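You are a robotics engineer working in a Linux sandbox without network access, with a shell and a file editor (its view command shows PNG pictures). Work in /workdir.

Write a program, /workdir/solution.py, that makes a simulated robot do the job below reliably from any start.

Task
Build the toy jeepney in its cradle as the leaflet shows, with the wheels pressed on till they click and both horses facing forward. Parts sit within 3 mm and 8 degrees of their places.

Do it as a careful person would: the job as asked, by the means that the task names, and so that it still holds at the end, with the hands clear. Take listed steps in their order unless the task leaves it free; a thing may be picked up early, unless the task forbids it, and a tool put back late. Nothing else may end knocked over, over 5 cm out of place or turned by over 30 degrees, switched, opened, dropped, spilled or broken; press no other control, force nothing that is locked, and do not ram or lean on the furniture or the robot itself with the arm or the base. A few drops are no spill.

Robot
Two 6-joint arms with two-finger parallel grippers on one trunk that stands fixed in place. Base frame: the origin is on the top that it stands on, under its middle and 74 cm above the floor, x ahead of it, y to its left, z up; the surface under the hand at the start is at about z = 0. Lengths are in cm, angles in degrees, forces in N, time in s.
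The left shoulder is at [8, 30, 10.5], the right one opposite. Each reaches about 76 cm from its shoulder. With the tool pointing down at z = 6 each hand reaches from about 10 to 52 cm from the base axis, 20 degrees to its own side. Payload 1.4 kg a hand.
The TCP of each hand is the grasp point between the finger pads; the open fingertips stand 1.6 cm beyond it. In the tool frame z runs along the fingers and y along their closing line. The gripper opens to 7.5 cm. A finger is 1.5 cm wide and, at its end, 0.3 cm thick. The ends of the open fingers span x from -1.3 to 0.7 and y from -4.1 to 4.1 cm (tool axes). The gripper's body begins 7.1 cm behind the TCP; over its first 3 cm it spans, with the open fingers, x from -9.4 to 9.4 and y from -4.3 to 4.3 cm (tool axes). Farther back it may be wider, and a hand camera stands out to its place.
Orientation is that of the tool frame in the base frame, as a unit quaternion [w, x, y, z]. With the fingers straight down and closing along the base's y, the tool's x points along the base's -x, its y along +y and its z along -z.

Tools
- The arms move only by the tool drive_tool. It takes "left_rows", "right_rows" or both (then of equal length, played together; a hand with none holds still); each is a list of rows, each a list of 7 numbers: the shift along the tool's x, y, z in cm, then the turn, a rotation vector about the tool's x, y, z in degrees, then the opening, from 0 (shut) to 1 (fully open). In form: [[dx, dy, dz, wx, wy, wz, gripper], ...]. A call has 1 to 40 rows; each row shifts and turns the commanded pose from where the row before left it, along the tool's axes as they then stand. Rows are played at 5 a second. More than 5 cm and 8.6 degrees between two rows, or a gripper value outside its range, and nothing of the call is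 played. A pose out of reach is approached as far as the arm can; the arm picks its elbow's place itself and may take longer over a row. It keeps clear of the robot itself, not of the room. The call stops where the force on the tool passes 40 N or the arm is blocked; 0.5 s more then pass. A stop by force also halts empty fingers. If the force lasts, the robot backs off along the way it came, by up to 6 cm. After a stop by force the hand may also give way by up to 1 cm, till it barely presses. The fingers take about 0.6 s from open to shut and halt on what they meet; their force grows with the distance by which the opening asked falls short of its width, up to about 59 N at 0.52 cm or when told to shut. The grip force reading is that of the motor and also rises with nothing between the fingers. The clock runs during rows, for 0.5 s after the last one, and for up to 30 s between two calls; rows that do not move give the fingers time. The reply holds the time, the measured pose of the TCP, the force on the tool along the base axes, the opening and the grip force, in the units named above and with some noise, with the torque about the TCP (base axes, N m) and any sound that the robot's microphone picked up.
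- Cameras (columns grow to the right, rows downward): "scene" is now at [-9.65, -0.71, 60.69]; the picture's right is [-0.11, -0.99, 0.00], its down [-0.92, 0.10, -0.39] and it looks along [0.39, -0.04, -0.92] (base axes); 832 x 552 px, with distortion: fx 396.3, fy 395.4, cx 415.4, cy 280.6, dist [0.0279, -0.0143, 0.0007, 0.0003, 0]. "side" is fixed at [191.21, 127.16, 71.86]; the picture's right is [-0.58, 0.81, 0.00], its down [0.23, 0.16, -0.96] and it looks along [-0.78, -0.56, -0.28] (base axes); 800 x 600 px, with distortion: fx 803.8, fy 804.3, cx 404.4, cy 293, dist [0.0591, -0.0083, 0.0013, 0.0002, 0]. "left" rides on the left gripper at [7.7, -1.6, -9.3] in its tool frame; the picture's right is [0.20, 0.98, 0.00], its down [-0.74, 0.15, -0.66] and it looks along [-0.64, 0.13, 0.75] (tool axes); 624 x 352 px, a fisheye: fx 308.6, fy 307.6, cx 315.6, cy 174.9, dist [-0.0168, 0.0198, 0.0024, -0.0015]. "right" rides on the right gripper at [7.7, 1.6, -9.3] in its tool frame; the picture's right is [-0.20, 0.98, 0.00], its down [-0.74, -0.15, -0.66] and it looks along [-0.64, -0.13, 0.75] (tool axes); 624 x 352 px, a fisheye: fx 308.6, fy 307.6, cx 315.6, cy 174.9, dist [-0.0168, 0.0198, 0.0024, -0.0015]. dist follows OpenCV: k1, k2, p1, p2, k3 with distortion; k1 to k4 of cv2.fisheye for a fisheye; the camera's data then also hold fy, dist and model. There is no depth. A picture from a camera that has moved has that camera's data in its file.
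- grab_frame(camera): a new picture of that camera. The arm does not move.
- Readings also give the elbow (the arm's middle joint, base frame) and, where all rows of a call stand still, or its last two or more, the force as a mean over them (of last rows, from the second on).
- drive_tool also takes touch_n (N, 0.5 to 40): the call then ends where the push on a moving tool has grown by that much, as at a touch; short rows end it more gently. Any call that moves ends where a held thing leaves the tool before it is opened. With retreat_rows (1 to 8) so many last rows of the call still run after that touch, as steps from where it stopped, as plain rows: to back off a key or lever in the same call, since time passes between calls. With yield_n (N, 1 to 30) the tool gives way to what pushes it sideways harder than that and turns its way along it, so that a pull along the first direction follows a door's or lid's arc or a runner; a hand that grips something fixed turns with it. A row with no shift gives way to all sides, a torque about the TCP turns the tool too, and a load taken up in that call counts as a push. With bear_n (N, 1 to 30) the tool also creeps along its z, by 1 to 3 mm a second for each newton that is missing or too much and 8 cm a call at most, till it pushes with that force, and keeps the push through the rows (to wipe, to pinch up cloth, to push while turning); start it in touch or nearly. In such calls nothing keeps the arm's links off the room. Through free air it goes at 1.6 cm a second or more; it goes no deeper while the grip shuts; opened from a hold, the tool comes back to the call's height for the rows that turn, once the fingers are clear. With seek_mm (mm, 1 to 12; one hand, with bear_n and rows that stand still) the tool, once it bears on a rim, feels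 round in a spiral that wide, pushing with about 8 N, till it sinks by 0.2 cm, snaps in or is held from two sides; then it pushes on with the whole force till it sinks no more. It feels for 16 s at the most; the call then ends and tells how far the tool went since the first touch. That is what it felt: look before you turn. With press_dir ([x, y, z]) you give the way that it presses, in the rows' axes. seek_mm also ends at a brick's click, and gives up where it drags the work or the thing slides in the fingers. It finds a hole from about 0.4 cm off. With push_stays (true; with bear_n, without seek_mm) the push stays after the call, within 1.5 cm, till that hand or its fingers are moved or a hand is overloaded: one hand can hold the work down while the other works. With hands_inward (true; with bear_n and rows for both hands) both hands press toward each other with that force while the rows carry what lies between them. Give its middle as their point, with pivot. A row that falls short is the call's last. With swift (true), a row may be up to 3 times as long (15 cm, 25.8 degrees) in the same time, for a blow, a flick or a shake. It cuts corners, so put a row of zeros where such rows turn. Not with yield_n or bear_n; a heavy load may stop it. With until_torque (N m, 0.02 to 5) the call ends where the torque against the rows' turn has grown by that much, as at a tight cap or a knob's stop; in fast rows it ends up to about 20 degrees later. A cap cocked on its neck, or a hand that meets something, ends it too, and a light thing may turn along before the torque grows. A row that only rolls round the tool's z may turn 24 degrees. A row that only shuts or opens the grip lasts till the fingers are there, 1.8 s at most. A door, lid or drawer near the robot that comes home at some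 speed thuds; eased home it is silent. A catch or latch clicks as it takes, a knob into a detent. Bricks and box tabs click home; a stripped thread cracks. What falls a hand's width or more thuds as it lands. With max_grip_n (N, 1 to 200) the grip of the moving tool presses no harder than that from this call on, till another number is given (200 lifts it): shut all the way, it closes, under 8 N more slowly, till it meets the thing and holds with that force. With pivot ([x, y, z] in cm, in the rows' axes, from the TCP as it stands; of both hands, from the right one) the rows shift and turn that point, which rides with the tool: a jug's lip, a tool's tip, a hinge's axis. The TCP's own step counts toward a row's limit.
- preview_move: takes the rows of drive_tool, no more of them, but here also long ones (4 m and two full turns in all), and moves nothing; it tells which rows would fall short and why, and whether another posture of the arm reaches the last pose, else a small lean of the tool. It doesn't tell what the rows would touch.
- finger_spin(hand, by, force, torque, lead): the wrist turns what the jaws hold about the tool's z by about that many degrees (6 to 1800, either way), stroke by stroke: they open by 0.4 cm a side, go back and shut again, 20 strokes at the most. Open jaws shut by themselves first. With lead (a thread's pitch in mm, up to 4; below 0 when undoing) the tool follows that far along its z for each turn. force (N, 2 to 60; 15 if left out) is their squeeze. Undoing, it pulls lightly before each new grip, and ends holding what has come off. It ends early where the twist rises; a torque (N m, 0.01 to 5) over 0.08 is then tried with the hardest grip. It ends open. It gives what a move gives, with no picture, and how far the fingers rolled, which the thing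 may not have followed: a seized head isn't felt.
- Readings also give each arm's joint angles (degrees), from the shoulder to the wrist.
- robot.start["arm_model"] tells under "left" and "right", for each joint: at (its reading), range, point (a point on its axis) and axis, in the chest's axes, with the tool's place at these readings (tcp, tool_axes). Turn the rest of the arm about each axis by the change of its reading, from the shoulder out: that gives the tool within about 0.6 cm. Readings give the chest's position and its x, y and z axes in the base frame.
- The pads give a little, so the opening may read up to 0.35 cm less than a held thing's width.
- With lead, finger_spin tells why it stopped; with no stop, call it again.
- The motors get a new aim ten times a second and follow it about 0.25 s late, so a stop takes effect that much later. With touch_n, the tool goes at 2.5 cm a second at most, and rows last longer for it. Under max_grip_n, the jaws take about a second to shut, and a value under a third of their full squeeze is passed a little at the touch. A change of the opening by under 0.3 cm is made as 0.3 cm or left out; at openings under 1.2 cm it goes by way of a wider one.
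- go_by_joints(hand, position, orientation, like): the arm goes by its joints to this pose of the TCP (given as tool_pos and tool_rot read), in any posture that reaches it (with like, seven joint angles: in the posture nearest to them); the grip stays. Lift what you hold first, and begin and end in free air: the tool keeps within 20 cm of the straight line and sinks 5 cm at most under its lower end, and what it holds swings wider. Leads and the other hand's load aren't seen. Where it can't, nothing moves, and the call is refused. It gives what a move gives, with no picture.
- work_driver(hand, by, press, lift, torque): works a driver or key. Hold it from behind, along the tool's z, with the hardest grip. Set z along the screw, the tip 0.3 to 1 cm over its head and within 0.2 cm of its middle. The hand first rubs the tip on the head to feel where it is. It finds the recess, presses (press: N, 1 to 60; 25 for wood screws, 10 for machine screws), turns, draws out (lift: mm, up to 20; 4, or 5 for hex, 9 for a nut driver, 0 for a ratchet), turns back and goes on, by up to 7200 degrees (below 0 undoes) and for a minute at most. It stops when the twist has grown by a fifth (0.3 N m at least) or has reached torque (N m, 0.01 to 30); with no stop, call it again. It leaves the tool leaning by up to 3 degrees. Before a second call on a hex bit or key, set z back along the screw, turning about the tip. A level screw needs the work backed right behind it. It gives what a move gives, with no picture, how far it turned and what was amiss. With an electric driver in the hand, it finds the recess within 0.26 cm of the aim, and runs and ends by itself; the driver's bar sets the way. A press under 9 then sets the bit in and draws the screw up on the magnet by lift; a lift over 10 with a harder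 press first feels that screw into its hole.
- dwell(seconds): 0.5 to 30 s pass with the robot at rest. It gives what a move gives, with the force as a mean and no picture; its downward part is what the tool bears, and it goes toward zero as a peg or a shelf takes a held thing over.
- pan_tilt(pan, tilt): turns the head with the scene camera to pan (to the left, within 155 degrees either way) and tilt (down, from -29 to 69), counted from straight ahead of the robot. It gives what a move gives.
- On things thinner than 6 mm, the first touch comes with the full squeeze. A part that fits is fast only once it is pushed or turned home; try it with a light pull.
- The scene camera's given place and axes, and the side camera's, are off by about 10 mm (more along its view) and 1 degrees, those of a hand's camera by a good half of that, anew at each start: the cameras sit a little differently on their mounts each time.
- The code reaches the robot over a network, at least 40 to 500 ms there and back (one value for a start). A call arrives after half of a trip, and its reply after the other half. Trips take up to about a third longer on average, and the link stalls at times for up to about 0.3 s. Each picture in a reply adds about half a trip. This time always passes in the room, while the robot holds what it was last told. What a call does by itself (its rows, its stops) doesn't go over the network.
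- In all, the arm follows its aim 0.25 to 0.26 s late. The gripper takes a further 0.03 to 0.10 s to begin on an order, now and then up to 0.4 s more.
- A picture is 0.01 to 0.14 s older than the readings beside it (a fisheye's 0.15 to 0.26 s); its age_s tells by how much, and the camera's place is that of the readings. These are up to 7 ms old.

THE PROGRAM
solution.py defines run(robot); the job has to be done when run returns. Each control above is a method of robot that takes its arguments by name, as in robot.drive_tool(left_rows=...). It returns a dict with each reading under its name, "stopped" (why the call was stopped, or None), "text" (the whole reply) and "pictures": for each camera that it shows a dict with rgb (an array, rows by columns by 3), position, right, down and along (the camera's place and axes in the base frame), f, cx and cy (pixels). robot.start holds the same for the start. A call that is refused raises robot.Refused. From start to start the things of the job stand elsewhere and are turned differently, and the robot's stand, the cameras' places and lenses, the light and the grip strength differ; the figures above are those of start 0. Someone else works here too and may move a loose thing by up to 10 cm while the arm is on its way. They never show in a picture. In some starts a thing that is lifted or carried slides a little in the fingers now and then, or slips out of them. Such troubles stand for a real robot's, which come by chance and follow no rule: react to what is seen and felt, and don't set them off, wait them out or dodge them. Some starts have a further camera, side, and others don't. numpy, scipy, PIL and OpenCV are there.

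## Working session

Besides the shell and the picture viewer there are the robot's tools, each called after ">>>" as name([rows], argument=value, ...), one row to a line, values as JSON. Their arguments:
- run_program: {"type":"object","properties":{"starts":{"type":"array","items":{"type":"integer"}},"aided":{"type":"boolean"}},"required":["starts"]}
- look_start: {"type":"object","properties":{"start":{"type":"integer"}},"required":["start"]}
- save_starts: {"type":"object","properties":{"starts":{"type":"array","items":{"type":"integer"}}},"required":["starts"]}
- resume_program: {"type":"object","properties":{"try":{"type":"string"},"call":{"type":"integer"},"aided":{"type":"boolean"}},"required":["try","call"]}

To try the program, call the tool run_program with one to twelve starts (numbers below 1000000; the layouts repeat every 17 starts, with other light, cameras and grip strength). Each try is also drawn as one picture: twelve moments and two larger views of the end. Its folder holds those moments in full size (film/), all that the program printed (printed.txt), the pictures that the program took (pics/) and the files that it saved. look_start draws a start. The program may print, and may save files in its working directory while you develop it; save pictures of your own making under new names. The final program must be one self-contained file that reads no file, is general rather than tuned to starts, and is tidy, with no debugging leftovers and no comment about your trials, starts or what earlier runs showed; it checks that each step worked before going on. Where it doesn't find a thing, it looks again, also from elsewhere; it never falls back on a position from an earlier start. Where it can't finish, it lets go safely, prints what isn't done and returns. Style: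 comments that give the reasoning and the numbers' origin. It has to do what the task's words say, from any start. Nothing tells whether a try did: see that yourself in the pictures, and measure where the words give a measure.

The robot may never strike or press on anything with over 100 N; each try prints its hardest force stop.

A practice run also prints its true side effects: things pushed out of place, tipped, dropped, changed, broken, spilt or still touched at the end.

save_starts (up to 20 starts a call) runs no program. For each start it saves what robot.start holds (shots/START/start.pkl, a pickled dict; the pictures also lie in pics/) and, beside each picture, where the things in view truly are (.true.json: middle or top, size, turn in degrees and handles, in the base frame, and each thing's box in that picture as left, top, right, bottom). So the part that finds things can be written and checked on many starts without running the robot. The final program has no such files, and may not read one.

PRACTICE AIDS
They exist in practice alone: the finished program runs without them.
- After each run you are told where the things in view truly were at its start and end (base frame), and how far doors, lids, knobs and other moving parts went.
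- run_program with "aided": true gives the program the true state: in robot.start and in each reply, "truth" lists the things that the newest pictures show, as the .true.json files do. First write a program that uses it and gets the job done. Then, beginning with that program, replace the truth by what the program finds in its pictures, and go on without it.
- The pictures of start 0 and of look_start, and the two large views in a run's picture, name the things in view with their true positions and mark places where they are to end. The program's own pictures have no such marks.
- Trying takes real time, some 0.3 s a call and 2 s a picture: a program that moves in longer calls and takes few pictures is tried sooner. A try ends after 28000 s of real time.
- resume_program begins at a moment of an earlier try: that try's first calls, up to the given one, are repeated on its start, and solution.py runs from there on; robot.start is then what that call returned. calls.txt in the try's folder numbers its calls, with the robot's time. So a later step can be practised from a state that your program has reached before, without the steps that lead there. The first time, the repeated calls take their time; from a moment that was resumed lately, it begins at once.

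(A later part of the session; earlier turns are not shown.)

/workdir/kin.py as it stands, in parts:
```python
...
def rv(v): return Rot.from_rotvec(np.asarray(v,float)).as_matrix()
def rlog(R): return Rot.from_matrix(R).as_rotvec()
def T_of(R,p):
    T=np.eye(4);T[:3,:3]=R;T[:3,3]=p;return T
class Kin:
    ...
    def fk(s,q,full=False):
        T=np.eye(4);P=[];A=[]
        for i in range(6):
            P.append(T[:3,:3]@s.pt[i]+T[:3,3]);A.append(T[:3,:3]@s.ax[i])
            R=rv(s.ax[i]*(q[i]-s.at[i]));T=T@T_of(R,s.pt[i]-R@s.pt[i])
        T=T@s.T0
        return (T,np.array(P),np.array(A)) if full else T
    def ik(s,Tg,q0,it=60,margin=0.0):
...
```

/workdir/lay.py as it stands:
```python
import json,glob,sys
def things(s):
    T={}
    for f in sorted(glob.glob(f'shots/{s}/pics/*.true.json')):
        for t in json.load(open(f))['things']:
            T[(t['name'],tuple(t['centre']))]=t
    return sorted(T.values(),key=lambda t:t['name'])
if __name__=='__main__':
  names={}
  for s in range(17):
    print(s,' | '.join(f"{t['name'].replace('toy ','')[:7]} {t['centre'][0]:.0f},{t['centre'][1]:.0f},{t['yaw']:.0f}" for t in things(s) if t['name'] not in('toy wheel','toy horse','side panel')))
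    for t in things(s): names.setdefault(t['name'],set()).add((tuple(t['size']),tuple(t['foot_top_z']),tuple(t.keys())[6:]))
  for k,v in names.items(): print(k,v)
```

View /workdir/v/m.jpg

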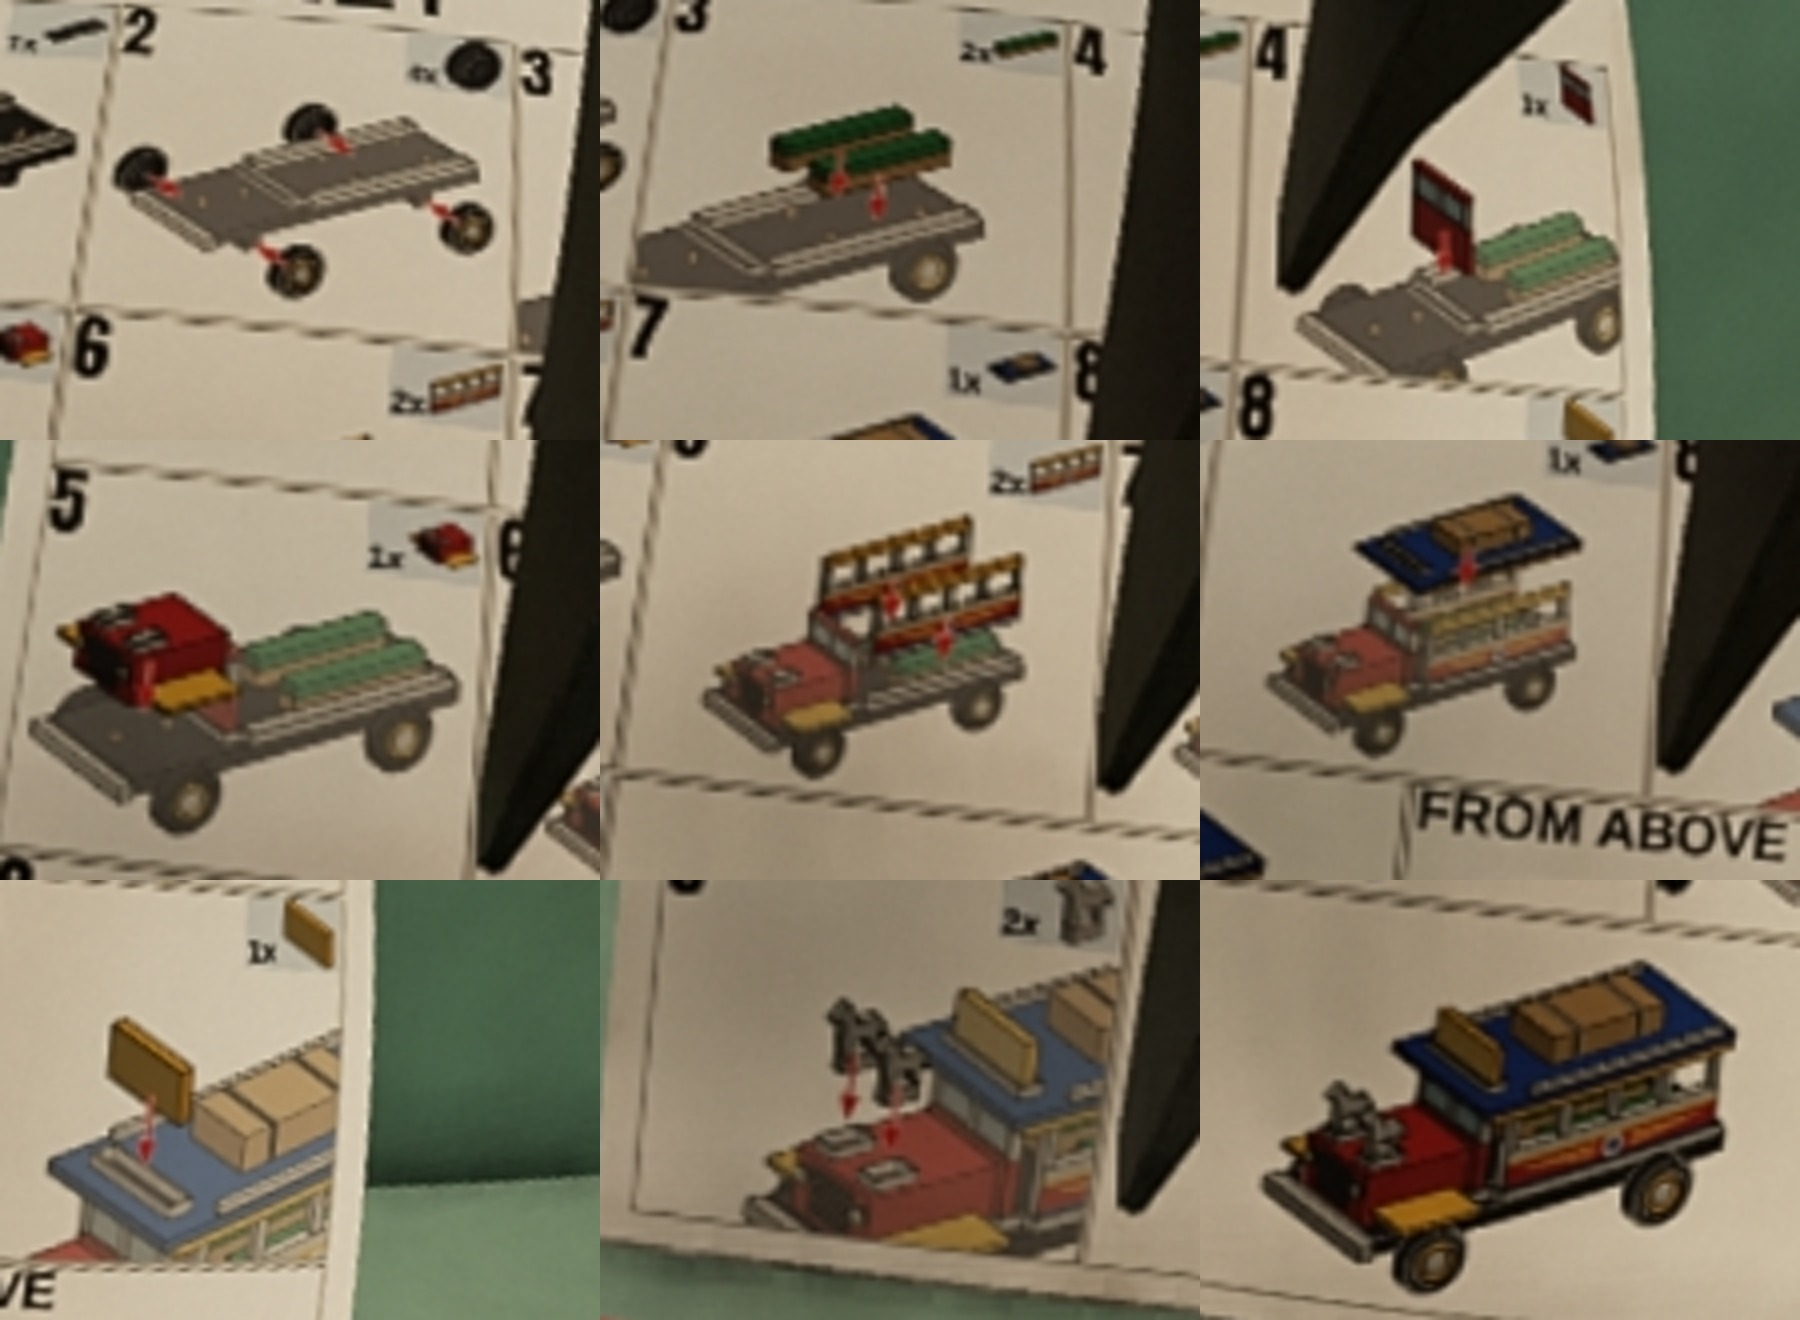

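```bash
cd /workdir; cat > dev.py <<'E'
import os, sys, time, pickle
import numpy as np
from kin import *
def pose(r,h): return T_of(Rot.from_quat(np.roll(r[h+'_tool_rot'],-1)).as_matrix(),r[h+'_tool_pos'])
def joints(r,h): return np.radians(np.array(r[h+'_joint angles'])[[0,1,3,4,5,6]])
def rows(A,B,g,step=4,ang=8):
    w=rlog(A[:3,:3].T@B[:3,:3]);d=B[:3,3]-A[:3,3]
    n=int(max(1,np.ceil(np.linalg.norm(d)/step),np.ceil(np.degrees(np.linalg.norm(w))/ang)))
    return [[*((A[:3,:3]@rv(w*i/n)).T@d/n),*np.degrees(w/n),g] for i in range(n)]
def tp(p,tilt=0,yaw=0,roll=0): return T_of(rv([0,0,np.radians(yaw)])@rv([0,-np.radians(tilt),0])@np.diag([-1,1,-1.])@rv([0,0,np.radians(roll)]),p)
def camT(p): return T_of(Rot.from_matrix(np.array([p['right'],p['down'],p['along']]).T).as_matrix(),p['position'])
def inv(T): return T_of(T[:3,:3].T,-T[:3,:3].T@T[:3,3])
def xf(T,P): return P@T[:3,:3].T+T[:3,3]
TOOLPTS=np.array([[x,y,z] for x,Y,z in [(0,4.1,1.6),(2,5,-3),(-2,5,-3),(3.5,6,-7),(-3.5,6,-7),(10,3,-8),(10,3,-12),(4,4,-14),(-4,4,-14),(-8,3,-18),(4,4,-22),(-8,3,-24)] for y in (-Y,0,Y)])
def boxes(things):
    out=[]
    for t in things:
        T=T_of(rv([0,0,np.radians(t['yaw'])]),t['centre']); h=np.array(t['size'])/2
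        if t['name']=='toy wheel': h=h[[0,2,1]]
        out.append((inv(T),h))
    return out
def clear(T,B):
    P=xf(T,TOOLPTS); d=P[:,2].min()
    for Ti,h in B: d=min(d,np.linalg.norm(np.maximum(np.abs(xf(Ti,P))-h,0),axis=1).min())
    return d
E
cat > gen1.py <<'E'
from dev import *
from lay import things
d=pickle.load(open('shots/10/start.pkl','rb'))
k=Kin(d['arm_model']['left']); TC=inv(pose(d,'left'))@camT(d['pictures']['left'])
th=things(10)+[dict(name='l',centre=[62.7,29.9,13.3],size=[42,19.3,26.5],yaw=-90),dict(name='b',centre=[6,30,6],size=[14,14,14],yaw=0),dict(name='p',centre=[-3,0,30],size=[16,10,60],yaw=0)]
B=boxes(th); rng=np.random.default_rng(0)
targets=[([22,35,4.4],6),([31,35,4.4],3),([39,35,4.4],6),([29,50,3],4),([30,57.5,4],3),([43.5,56,3],5),([43.3,49.7,4],3),([21.1,73.2,2],6),([38,68,1],2),([21.6,-5.1,1.5],6),([37.4,26.5,1.3],2),([30,18,3],3),([43.4,10,2.6],3)]
V=[]
for X,n in targets:
    X=np.array(X); C=[]
    for i in range(1500):
        az=rng.uniform(0,2*np.pi); el=np.radians(rng.uniform(20,85)); dist=rng.uniform(13,19)
        u=np.array([np.cos(az)*np.cos(el),np.sin(az)*np.cos(el),np.sin(el)])
        v=np.array([0,-0.3,1]); v/=np.linalg.norm(v)
        R0=Rot.align_vectors([-u],[v])[0].as_matrix(); R=rv(u*rng.uniform(0,2*np.pi))@R0
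        T=T_of(R,X+dist*u)@inv(TC)
        if clear(T,B)<2.5: continue
        q0=np.radians([-np.degrees(np.arctan2(X[1]-30,X[0]-6)),20,80,60,90,0])
        q,ok=k.ik(T,q0,25,0.06)
        if ok and abs(q[4]-np.pi/2)<1.1: C.append((u,dist,q,T))
    S=[min(C,key=lambda c:c[0][2])]
    while len(S)<n: S.append(max(C,key=lambda c:min(np.linalg.norm(c[0]-s[0]) for s in S)-0.03*c[1]))
    print(X,len(C),[(int(np.degrees(np.arctan2(s[0][1],s[0][0]))),int(np.degrees(np.arcsin(s[0][2]))),int(s[1])) for s in S])
    V+=[s[2] for s in S]
q=k.at; path=[]
def free(a,b): return all(clear(k.fk(a+(b-a)*t),B)>2 for t in np.linspace(0,1,25))
while V:
    V.sort(key=lambda v:np.abs(v-q).max()); v=V.pop(0)
    if not free(q,v):
        for i in range(3000):
            m=(q+v)/2+rng.normal(size=6)*(0.1+i/2000)
            if (m>k.rng[:,0]+.05).all() and (m<k.rng[:,1]-.05).all() and free(q,m) and free(m,v): path.append((m,False));break
        else: print('skip'); continue
    path.append((v,True)); q=v
print(len(path)); pickle.dump(path,open('path1.pkl','wb'))
E
time python3 gen1.py
cat > solution.py <<'E'
import sys; sys.path.insert(0,'/workdir')
from dev import *
def run(robot):
    r=robot.start; k=Kin(r['arm_model']['left']); C=pose(r,'left'); q=k.at; log=[]; t0=time.time()
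    for v,shoot in pickle.load(open('/workdir/path1.pkl','rb')):
        n=int(np.abs(v-q).max()/0.3)+2; R=[]
        for t in np.linspace(0,1,n+1)[1:]:
            B=k.fk(q+(v-q)*t); R+=rows(C,B,1); C=B
        q=v
        if shoot: R+=[[0,0,0,0,0,0,1]]
        for i in range(0,len(R),40): r=robot.drive_tool(left_rows=R[i:i+40])
        M=pose(r,'left'); print(r['stopped'],r['clock'],(M[:3,3]-B[:3,3]).round(2),np.degrees(rlog(M[:3,:3]@B[:3,:3].T)).round(1),np.degrees(joints(r,'left')-q).round(1),r['left_ft_force'],round(time.time()-t0,1))
        if r['stopped']: break
        if shoot: log.append((r,robot.grab_frame(camera='left')))
    pickle.dump(log,open('log.pkl','wb'))
E
```

```text
[22.  35.   4.4] 61 [(-95, 28, 18), (140, 50, 18), (-4, 65, 18), (-133, 63, 18), (-73, 53, 17), (111, 81, 18)]
[31.  35.   4.4] 72 [(148, 22, 18), (-68, 58, 16), (88, 63, 18)]
[39.  35.   4.4] 56 [(-159, 25, 17), (57, 70, 17), (-79, 32, 16), (136, 37, 18), (-129, 65, 16), (-39, 69, 16)]
[29 50  3] 63 [(-85, 32, 17), (129, 48, 17), (-7, 68, 17), (-144, 58, 17)]
[30.  57.5  4. ] 10 [(-135, 27, 18), (83, 63, 18), (-56, 54, 18)]
[43.5 56.   3. ] 29 [(-175, 30, 17), (-39, 69, 16), (140, 61, 17), (-108, 63, 16), (80, 69, 17)]
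[43.3 49.7  4. ] 28 [(177, 24, 18), (-79, 51, 18), (115, 73, 17)]
[21.1 73.2  2. ] 25 [(-111, 29, 17), (-7, 51, 18), (-177, 47, 17), (-101, 72, 18), (43, 78, 18), (-81, 48, 18)]
[38 68  1] 35 [(176, 26, 17), (-55, 51, 17)]
[21.6 -5.1  1.5] 46 [(125, 28, 17), (7, 51, 17), (-145, 68, 17), (98, 63, 17), (158, 51, 16), (48, 41, 16)]
[37.4 26.5  1.3] 51 [(-105, 37, 17), (56, 58, 16)]
[30 18  3] 72 [(93, 36, 17), (-107, 41, 17), (-1, 79, 17)]
[43.4 10.   2.6] 35 [(138, 23, 18), (-92, 64, 18), (84, 37, 17)]
83
real	0m38.861s
user	0m38.275s
sys	0m0.153s
```

>>> run_program(starts=[10])

```text
start 10: the program ran to its end; ended at 167 s after 135 calls; force stops 0; side effects: none; picture: runs/004_start10/film.png
truly, at the start (base frame, cm): side panel middle [30.2, 57.5, 3.9], turned -3.0 degrees; toy horse middle [43.7, 57.4, 2.6], turned 87.0 degrees; toy bench middle [37.7, 67.3, 1.1], turned -3.0 degrees; side panel middle [29.9, 10.3, 3.9], turned -1.0 degrees; toy horse middle [43.4, 9.2, 2.6], turned -91.0 degrees; toy bench middle [40.1, 75.7, 1.1], turned 96.0 degrees; windscreen middle [43.3, 49.7, 3.9], turned -3.0 degrees; toy bonnet middle [21.1, 73.2, 2.0], turned 113.0 degrees; toy roof middle [21.6, -5.1, 1.5], turned 132.0 degrees; route sign middle [37.4, 26.5, 1.3], turned -147.0 degrees; toy wheel middle [25.5, 49.7, 3.0], turned -3.0 degrees; toy wheel middle [33.9, 49.3, 3.0], turned -3.0 degrees; toy wheel middle [25.8, 18.4, 3.0], turned 178.0 degrees; toy wheel middle [34.3, 18.2, 3.0], turned 178.0 degrees; parts board middle [34.0, 53.3, 0.8], turned -93.0 degrees; jeepney chassis middle [31.1, 35.0, 3.8], turned 0.0 degrees
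truly, at the end (base frame, cm): side panel middle [30.2, 57.5, 3.9], turned -3.0 degrees; toy horse middle [43.7, 57.4, 2.6], turned 87.0 degrees; toy bench middle [37.7, 67.3, 1.1], turned -3.0 degrees; side panel middle [29.9, 10.3, 3.9], turned -1.0 degrees; toy horse middle [43.4, 9.2, 2.6], turned -91.0 degrees; toy bench middle [40.1, 75.7, 1.1], turned 96.0 degrees; windscreen middle [43.3, 49.7, 3.9], turned -3.0 degrees; toy bonnet middle [21.1, 73.2, 2.0], turned 113.0 degrees; toy roof middle [21.6, -5.1, 1.5], turned 132.0 degrees; route sign middle [37.4, 26.5, 1.3], turned -147.0 degrees; toy wheel middle [25.5, 49.7, 3.0], turned -3.0 degrees; toy wheel middle [33.9, 49.3, 3.0], turned -3.0 degrees; toy wheel middle [25.8, 18.4, 3.0], turned 178.0 degrees; toy wheel middle [34.3, 18.2, 3.0], turned 178.0 degrees; parts board middle [34.0, 14.2, 0.8], turned -91.0 degrees; jeepney chassis middle [31.1, 35.0, 3.8], turned 0.0 degrees
  0.1 -0.2  0.3  0.2] [-2.7, -6.2, -2.0] 308.4
None 117.7 [ 0.09  0.21 -0.1 ] [0.1 0.1 0.2] [-0.   0.5 -0.4 -0.1  0.1  0.1] [1.5, 4.6, 2.5] 316.4
None 120.4 [0.04 0.06 0.05] [0.5 0.3 0.1] [ 0.3 -0.1 -0.1 -0.1  0.4  0.6] [2.3, 2.2, 0.1] 325.2
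None 122.6 [-0.26 -0.03 -0.02] [0.2 0.5 0.4] [-0.  -0.4  0.4  0.1  0.4  0.4] [-4.6, -2.8, -1.9] 332.5
None 125.4 [ 0.03 -0.06 -0.08] [-0.1 -0.1  0. ] [ 0.  -0.   0.2 -0.3 -0.1  0.1] [1.1, 0.7, 0.3] 340.3
None 127.2 [-0.09 -0.06 -0.09] [-0.1 -0.1  0.3] [ 0.  -0.2  0.5 -0.3 -0.2  0.3] [-3.0, 0.5, -0.2] 347.0
None 128.8 [-0.08  0.08 -0.03] [0.4 0.1 0.1] [ 0.  -0.   0.1  0.1  0.2  0.1] [5.1, -1.0, 1.2] 353.2
None 130.1 [-0.01  0.01  0.1 ] [ 0.1 -0.4 -0.1] [ 0.1 -0.4  0.2 -0.1  0.2 -0.1] [-1.9, -0.1, 0.9] 355.4
None 131.8 [-0.1  -0.21 -0.1 ] [-0.2  0.4 -0.3] [ 0.2  0.1 -0.1  0.3 -0.3 -0.1] [6.5, -0.4, 1.5] 360.9
None 133.8 [-0.04  0.09 -0.18] [ 0.5  0.1 -0.2] [ 0.1  0.2  0.1  0.1  0.5 -0.3] [-2.0, 2.8, -1.9] 365.2
None 135.2 [-0.05 -0.14 -0.02] [-0.1  0.1 -0.4] [ 0.1 -0.   0.  -0.1 -0.2 -0.3] [-4.6, 2.9, -2.8] 370.4
None 137.3 [ 0.02 -0.15  0.  ] [-0.3 -0.1 -0.4] [ 0.1 -0.1  0.  -0.3 -0.1 -0.2] [-0.7, 1.0, 2.1] 375.8
None 138.9 [ 0.02  0.04 -0.15] [ 0.4  0.3 -0.3] [ 0.   0.3  0.1  0.1  0.1 -0.3] [-0.9, 0.3, -3.0] 384.5
None 141.0 [-0.01  0.23 -0.03] [ 0.2 -0.   0.1] [-0.1 -0.3  0.5 -0.1  0.1  0.1] [-1.5, 2.2, 0.0] 391.3
None 143.6 [-0.12 -0.03 -0.01] [ 0.1  0.2 -0. ] [ 0.1  0.1 -0.   0.1 -0.2  0.1] [-1.9, 5.5, -1.5] 402.0
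None 145.6 [-0.1   0.04 -0.1 ] [-0.   0.4 -0.5] [-0.1  0.   0.1  0.2 -0.3 -0.6] [-0.7, 1.0, 0.2] 408.4
None 148.8 [ 0.07 -0.16 -0.05] [-0.2  0.2 -0.4] [ 0.3  0.2 -0.1 -0.  -0.2 -0.2] [1.9, -1.2, 2.2] 416.9
None 150.9 [ 0.01  0.03 -0.09] [ 0.2  0.5 -0.1] [ 0.3  0.4 -0.1  0.   0.4  0.2] [3.4, 1.8, 1.5] 425.2
None 152.9 [-0.02  0.01 -0.08] [0.2 0.5 0. ] [ 0.4  0.3 -0.1  0.1  0.5  0.3] [2.3, 1.8, 2.1] 429.9
None 155.3 [-0.1  -0.2  -0.14] [-0.3  0.2  0. ] [ 0.4 -0.2  0.4 -0.2 -0.   0.5] [2.9, 1.9, 1.6] 438.0
None 157.3 [-0.09 -0.04 -0.01] [-0.   0.6  0.1] [ 0.1  0.3 -0.3  0.4 -0.1  0.2] [2.0, 1.9, 1.0] 443.2
None 159.0 [ 0.02 -0.18 -0.2 ] [-0.1 -0.1 -0.3] [ 0.2  0.2  0.3 -0.5 -0.1 -0.1] [1.9, -2.0, 1.8] 450.8
None 161.4 [-0.18 -0.05  0.04] [-0.5  0.2 -0.5] [ 0.1 -0.4  0.6 -0.5 -0.4 -0.3] [-0.7, 0.8, 1.5] 456.6
None 164.1 [-0.11  0.   -0.16] [ 0.3  0.5 -0.5] [-0.   0.3 -0.1  0.2 -0.4 -0.3] [2.0, -3.7, -0.1] 465.6
None 166.7 [-0.04  0.04 -0.13] [0.4 0.  0.3] [ 0.2  0.2 -0.1  0.2  0.3  0.2] [2.7, -4.6, 0.4] 475.3
```

```bash
cd /workdir; cat > mont.py <<'E'
import cv2, numpy as np
def mont(ims,cols=3,labels=None,out='v/m.jpg'):
    ims=[np.ascontiguousarray(i).copy() for i in ims]
    if labels is not None:
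        for im,l in zip(ims,labels): cv2.putText(im,str(l),(4,18),0,0.6,(255,0,255),2)
    while len(ims)%cols: ims.append(np.zeros_like(ims[0]))
    cv2.imwrite(out,np.vstack([np.hstack(ims[i:i+cols]) for i in range(0,len(ims),cols)])[:,:,::-1],[1,92])
E
python3 -c "
import pickle
from mont import *
L=pickle.load(open('runs/004_start10/log.pkl','rb'))
ims=[cv2.resize(g['pictures']['left']['rgb'][:240,100:524],None,fx=.6,fy=.6,interpolation=cv2.INTER_AREA) for r,g in L]
mont(ims,7,range(len(ims)))
"
```

```text
(no output)
```

View /workdir/v/m.jpg

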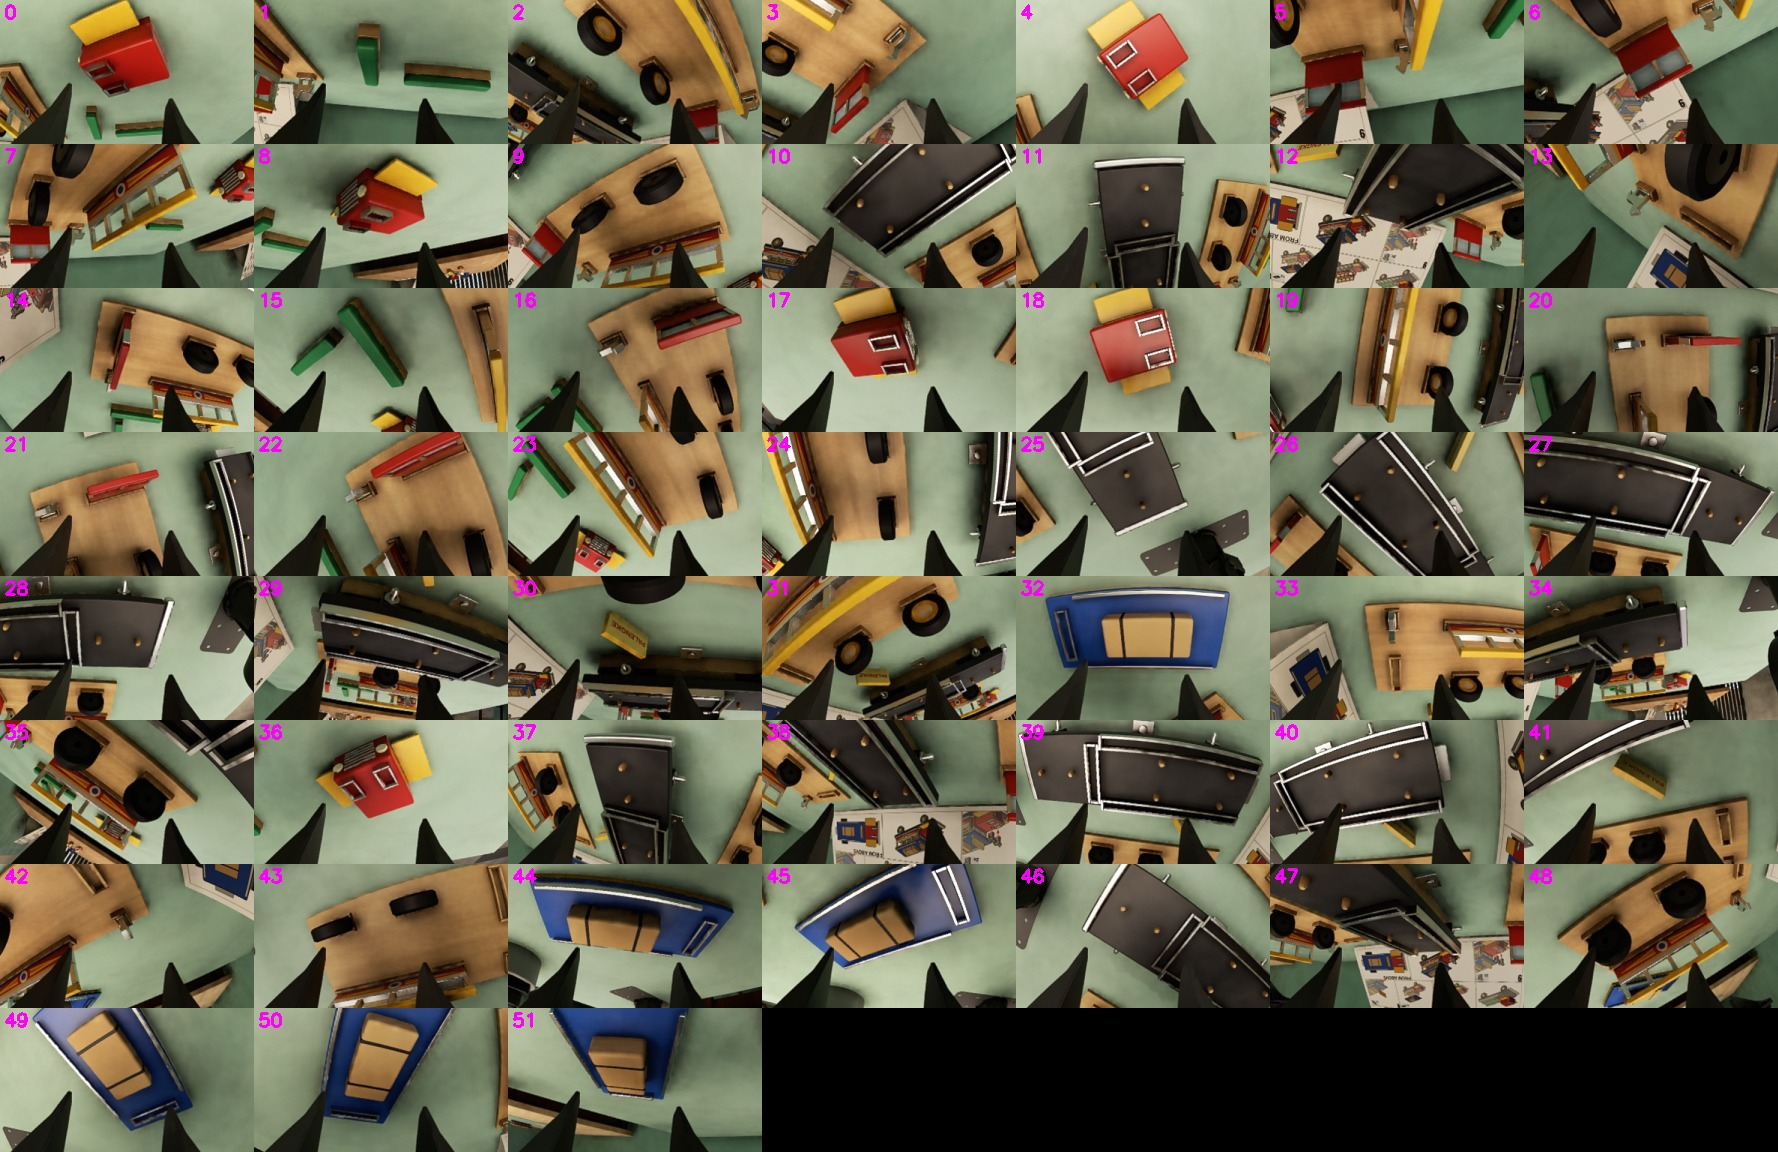

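```bash
cd /workdir; cat > crop.py <<'E'
import pickle,sys
from mont import *
def get(L,i,x,y,w,h,s,gam=0.7):
    im=L[i][1]['pictures']['left']['rgb'][y:y+h,x:x+w]
    im=(255*(im/255.)**gam).astype(np.uint8)
    return cv2.resize(im,None,fx=s,fy=s,interpolation=cv2.INTER_CUBIC)
E
python3 -c "
from crop import *
L=pickle.load(open('runs/004_start10/log.pkl','rb'))
I=[39,29,34,37]
mont([get(L,i,100,0,430,220,2.1) for i in I],2,I)
"
```

```text
(no output)
```

View /workdir/v/m.jpg

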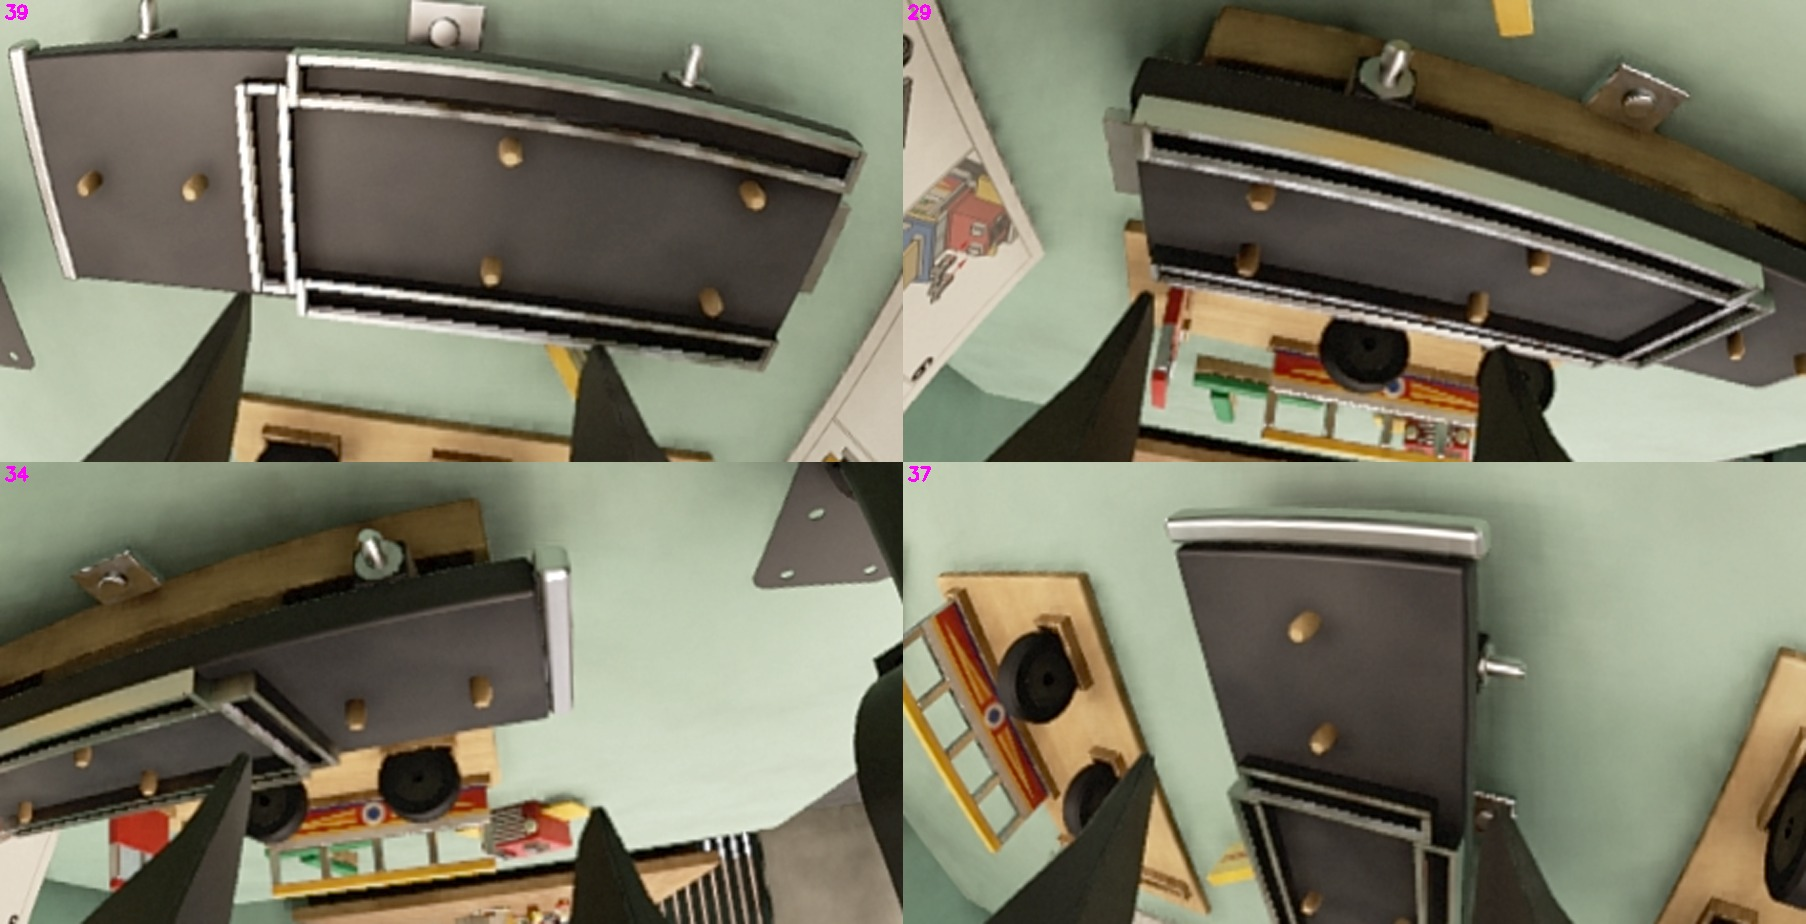

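```bash
cd /workdir; python3 -c "
from crop import *
L=pickle.load(open('runs/004_start10/log.pkl','rb'))
I=[(0,200,0),(8,220,0),(36,190,0),(4,190,0),(1,230,20),(15,140,0),(30,190,20),(41,190,0),(31,180,0),(48,150,10),(6,230,0),(14,220,0)]
mont([get(L,i,x,y,220,165,2.1,0.8) for i,x,y in I],4,[i[0] for i in I])
I=[(13,260,50),(3,290,30),(42,250,60),(16,210,50),(20,230,50),(6,340,0),(48,370,20),(33,250,30),(5,280,50),(21,130,90)]
mont([get(L,i,x,y,90,90,4,0.8) for i,x,y in I],5,[i[0] for i in I],'v/m2.jpg')
"
```

```text
(no output)
```

View /workdir/v/m.jpg

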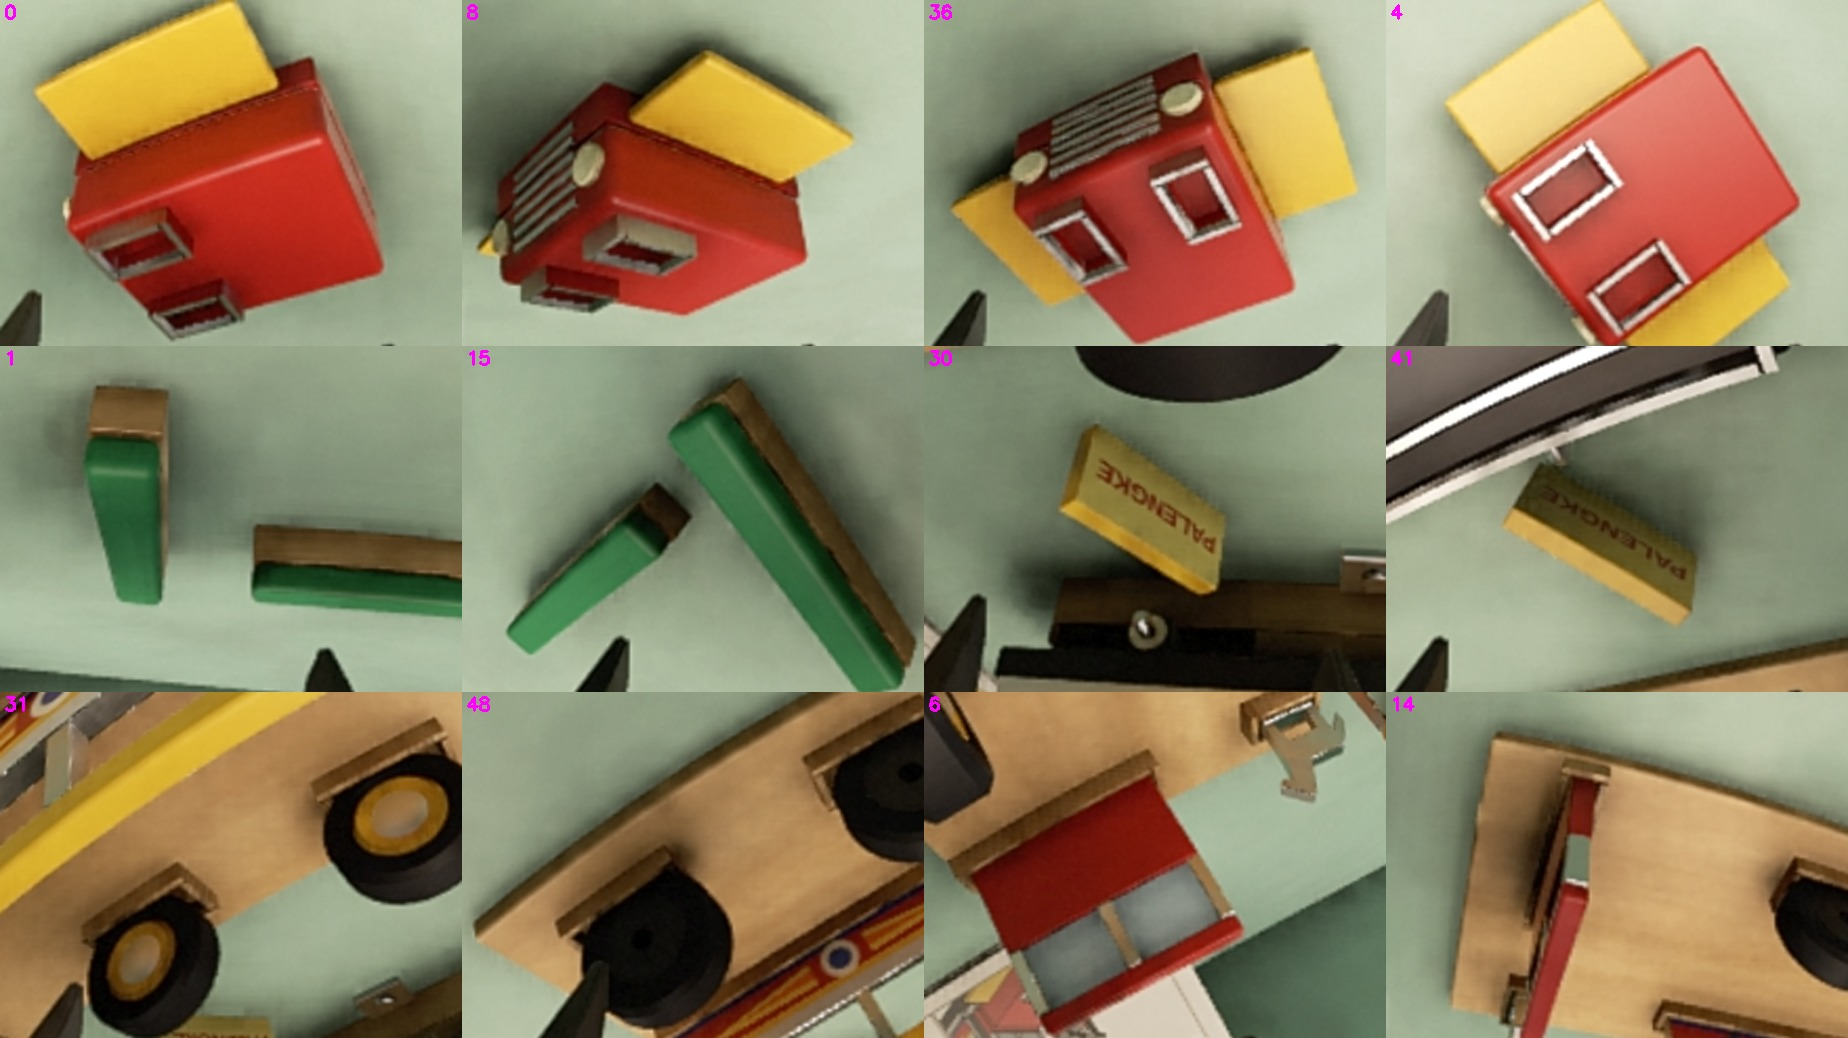

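View /workdir/v/m2.jpg

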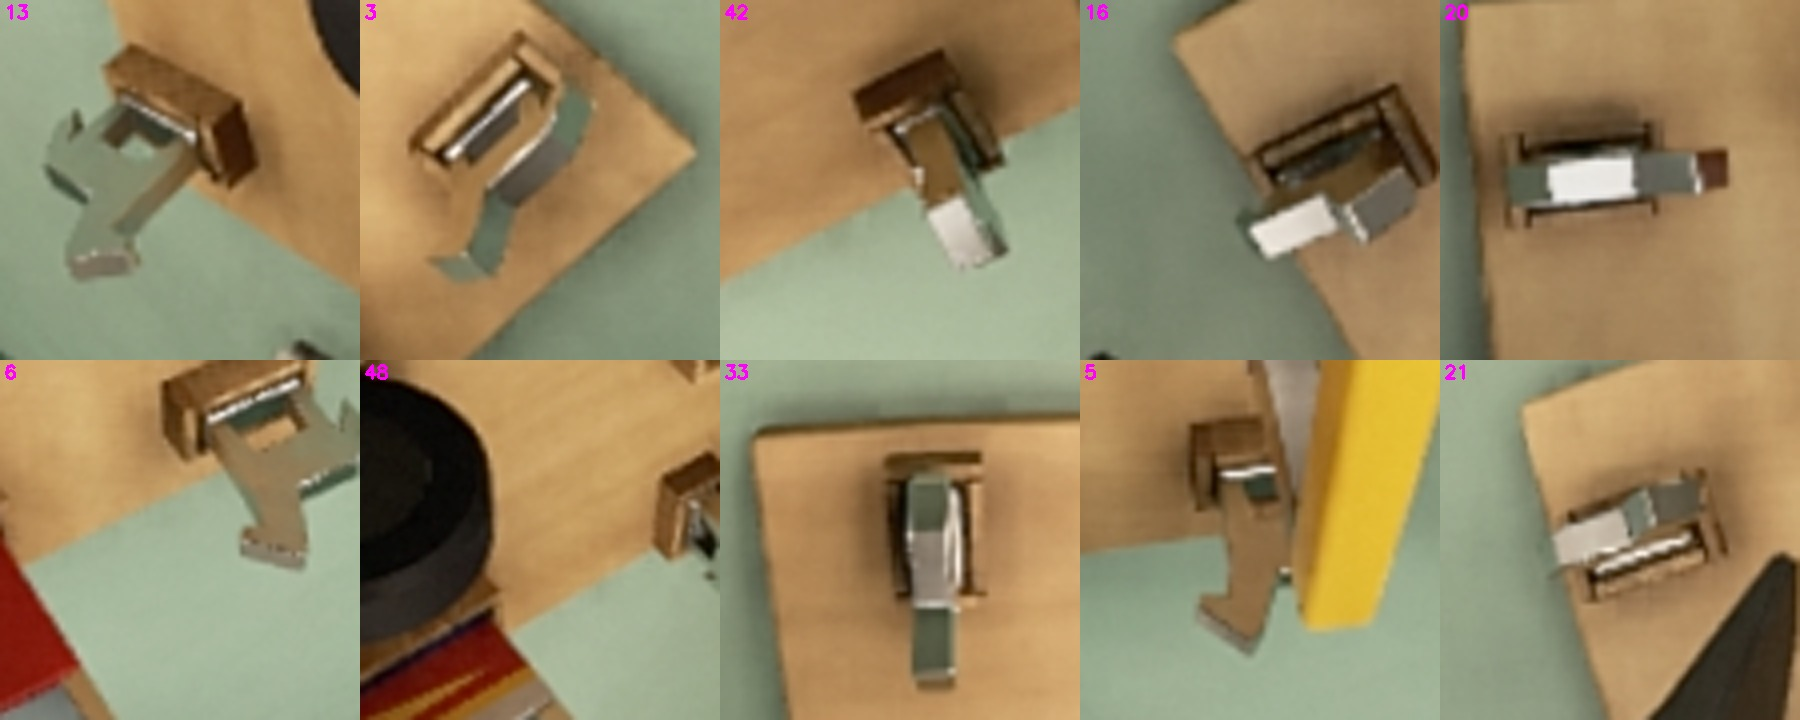

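```bash
cd /workdir
cat > t1.py <<'E'
from dev import *
from mont import *
from lay import things
def proj(p,Pc):
    r=np.hypot(Pc[...,0],Pc[...,1])+1e-9; th=np.arctan2(r,Pc[...,2]); k=p['dist']; t2=th*th
    d=th*(1+t2*(k[0]+t2*(k[1]+t2*(k[2]+t2*k[3]))))/r
    return np.stack([p['f']*d*Pc[...,0]+p['cx'],p['fy']*d*Pc[...,1]+p['cy']],-1)
L=pickle.load(open('runs/004_start10/log.pkl','rb'))
ims=[];I=[4,11,39,32,14,27]
for i in I:
    p=L[i][1]['pictures']['left']; im=p['rgb'].copy(); Ti=inv(camT(p))
    for Tb,h in boxes(things(10)):
        for a in range(3):
            for s1 in(-1,1):
                for s2 in (-1,1):
                    P=np.zeros((12,3)); P[:,a]=np.linspace(-1,1,12);P[:,(a+1)%3]=s1;P[:,(a+2)%3]=s2
                    Pc=xf(Ti@inv(Tb),P*h)
                    if Pc[:,2].min()>2: cv2.polylines(im,[proj(p,Pc).astype(np.int32)],False,(255,0,255))
    ims.append(im)
mont(ims,3,I)
E
python3 t1.py
```

```text
(no output)
```

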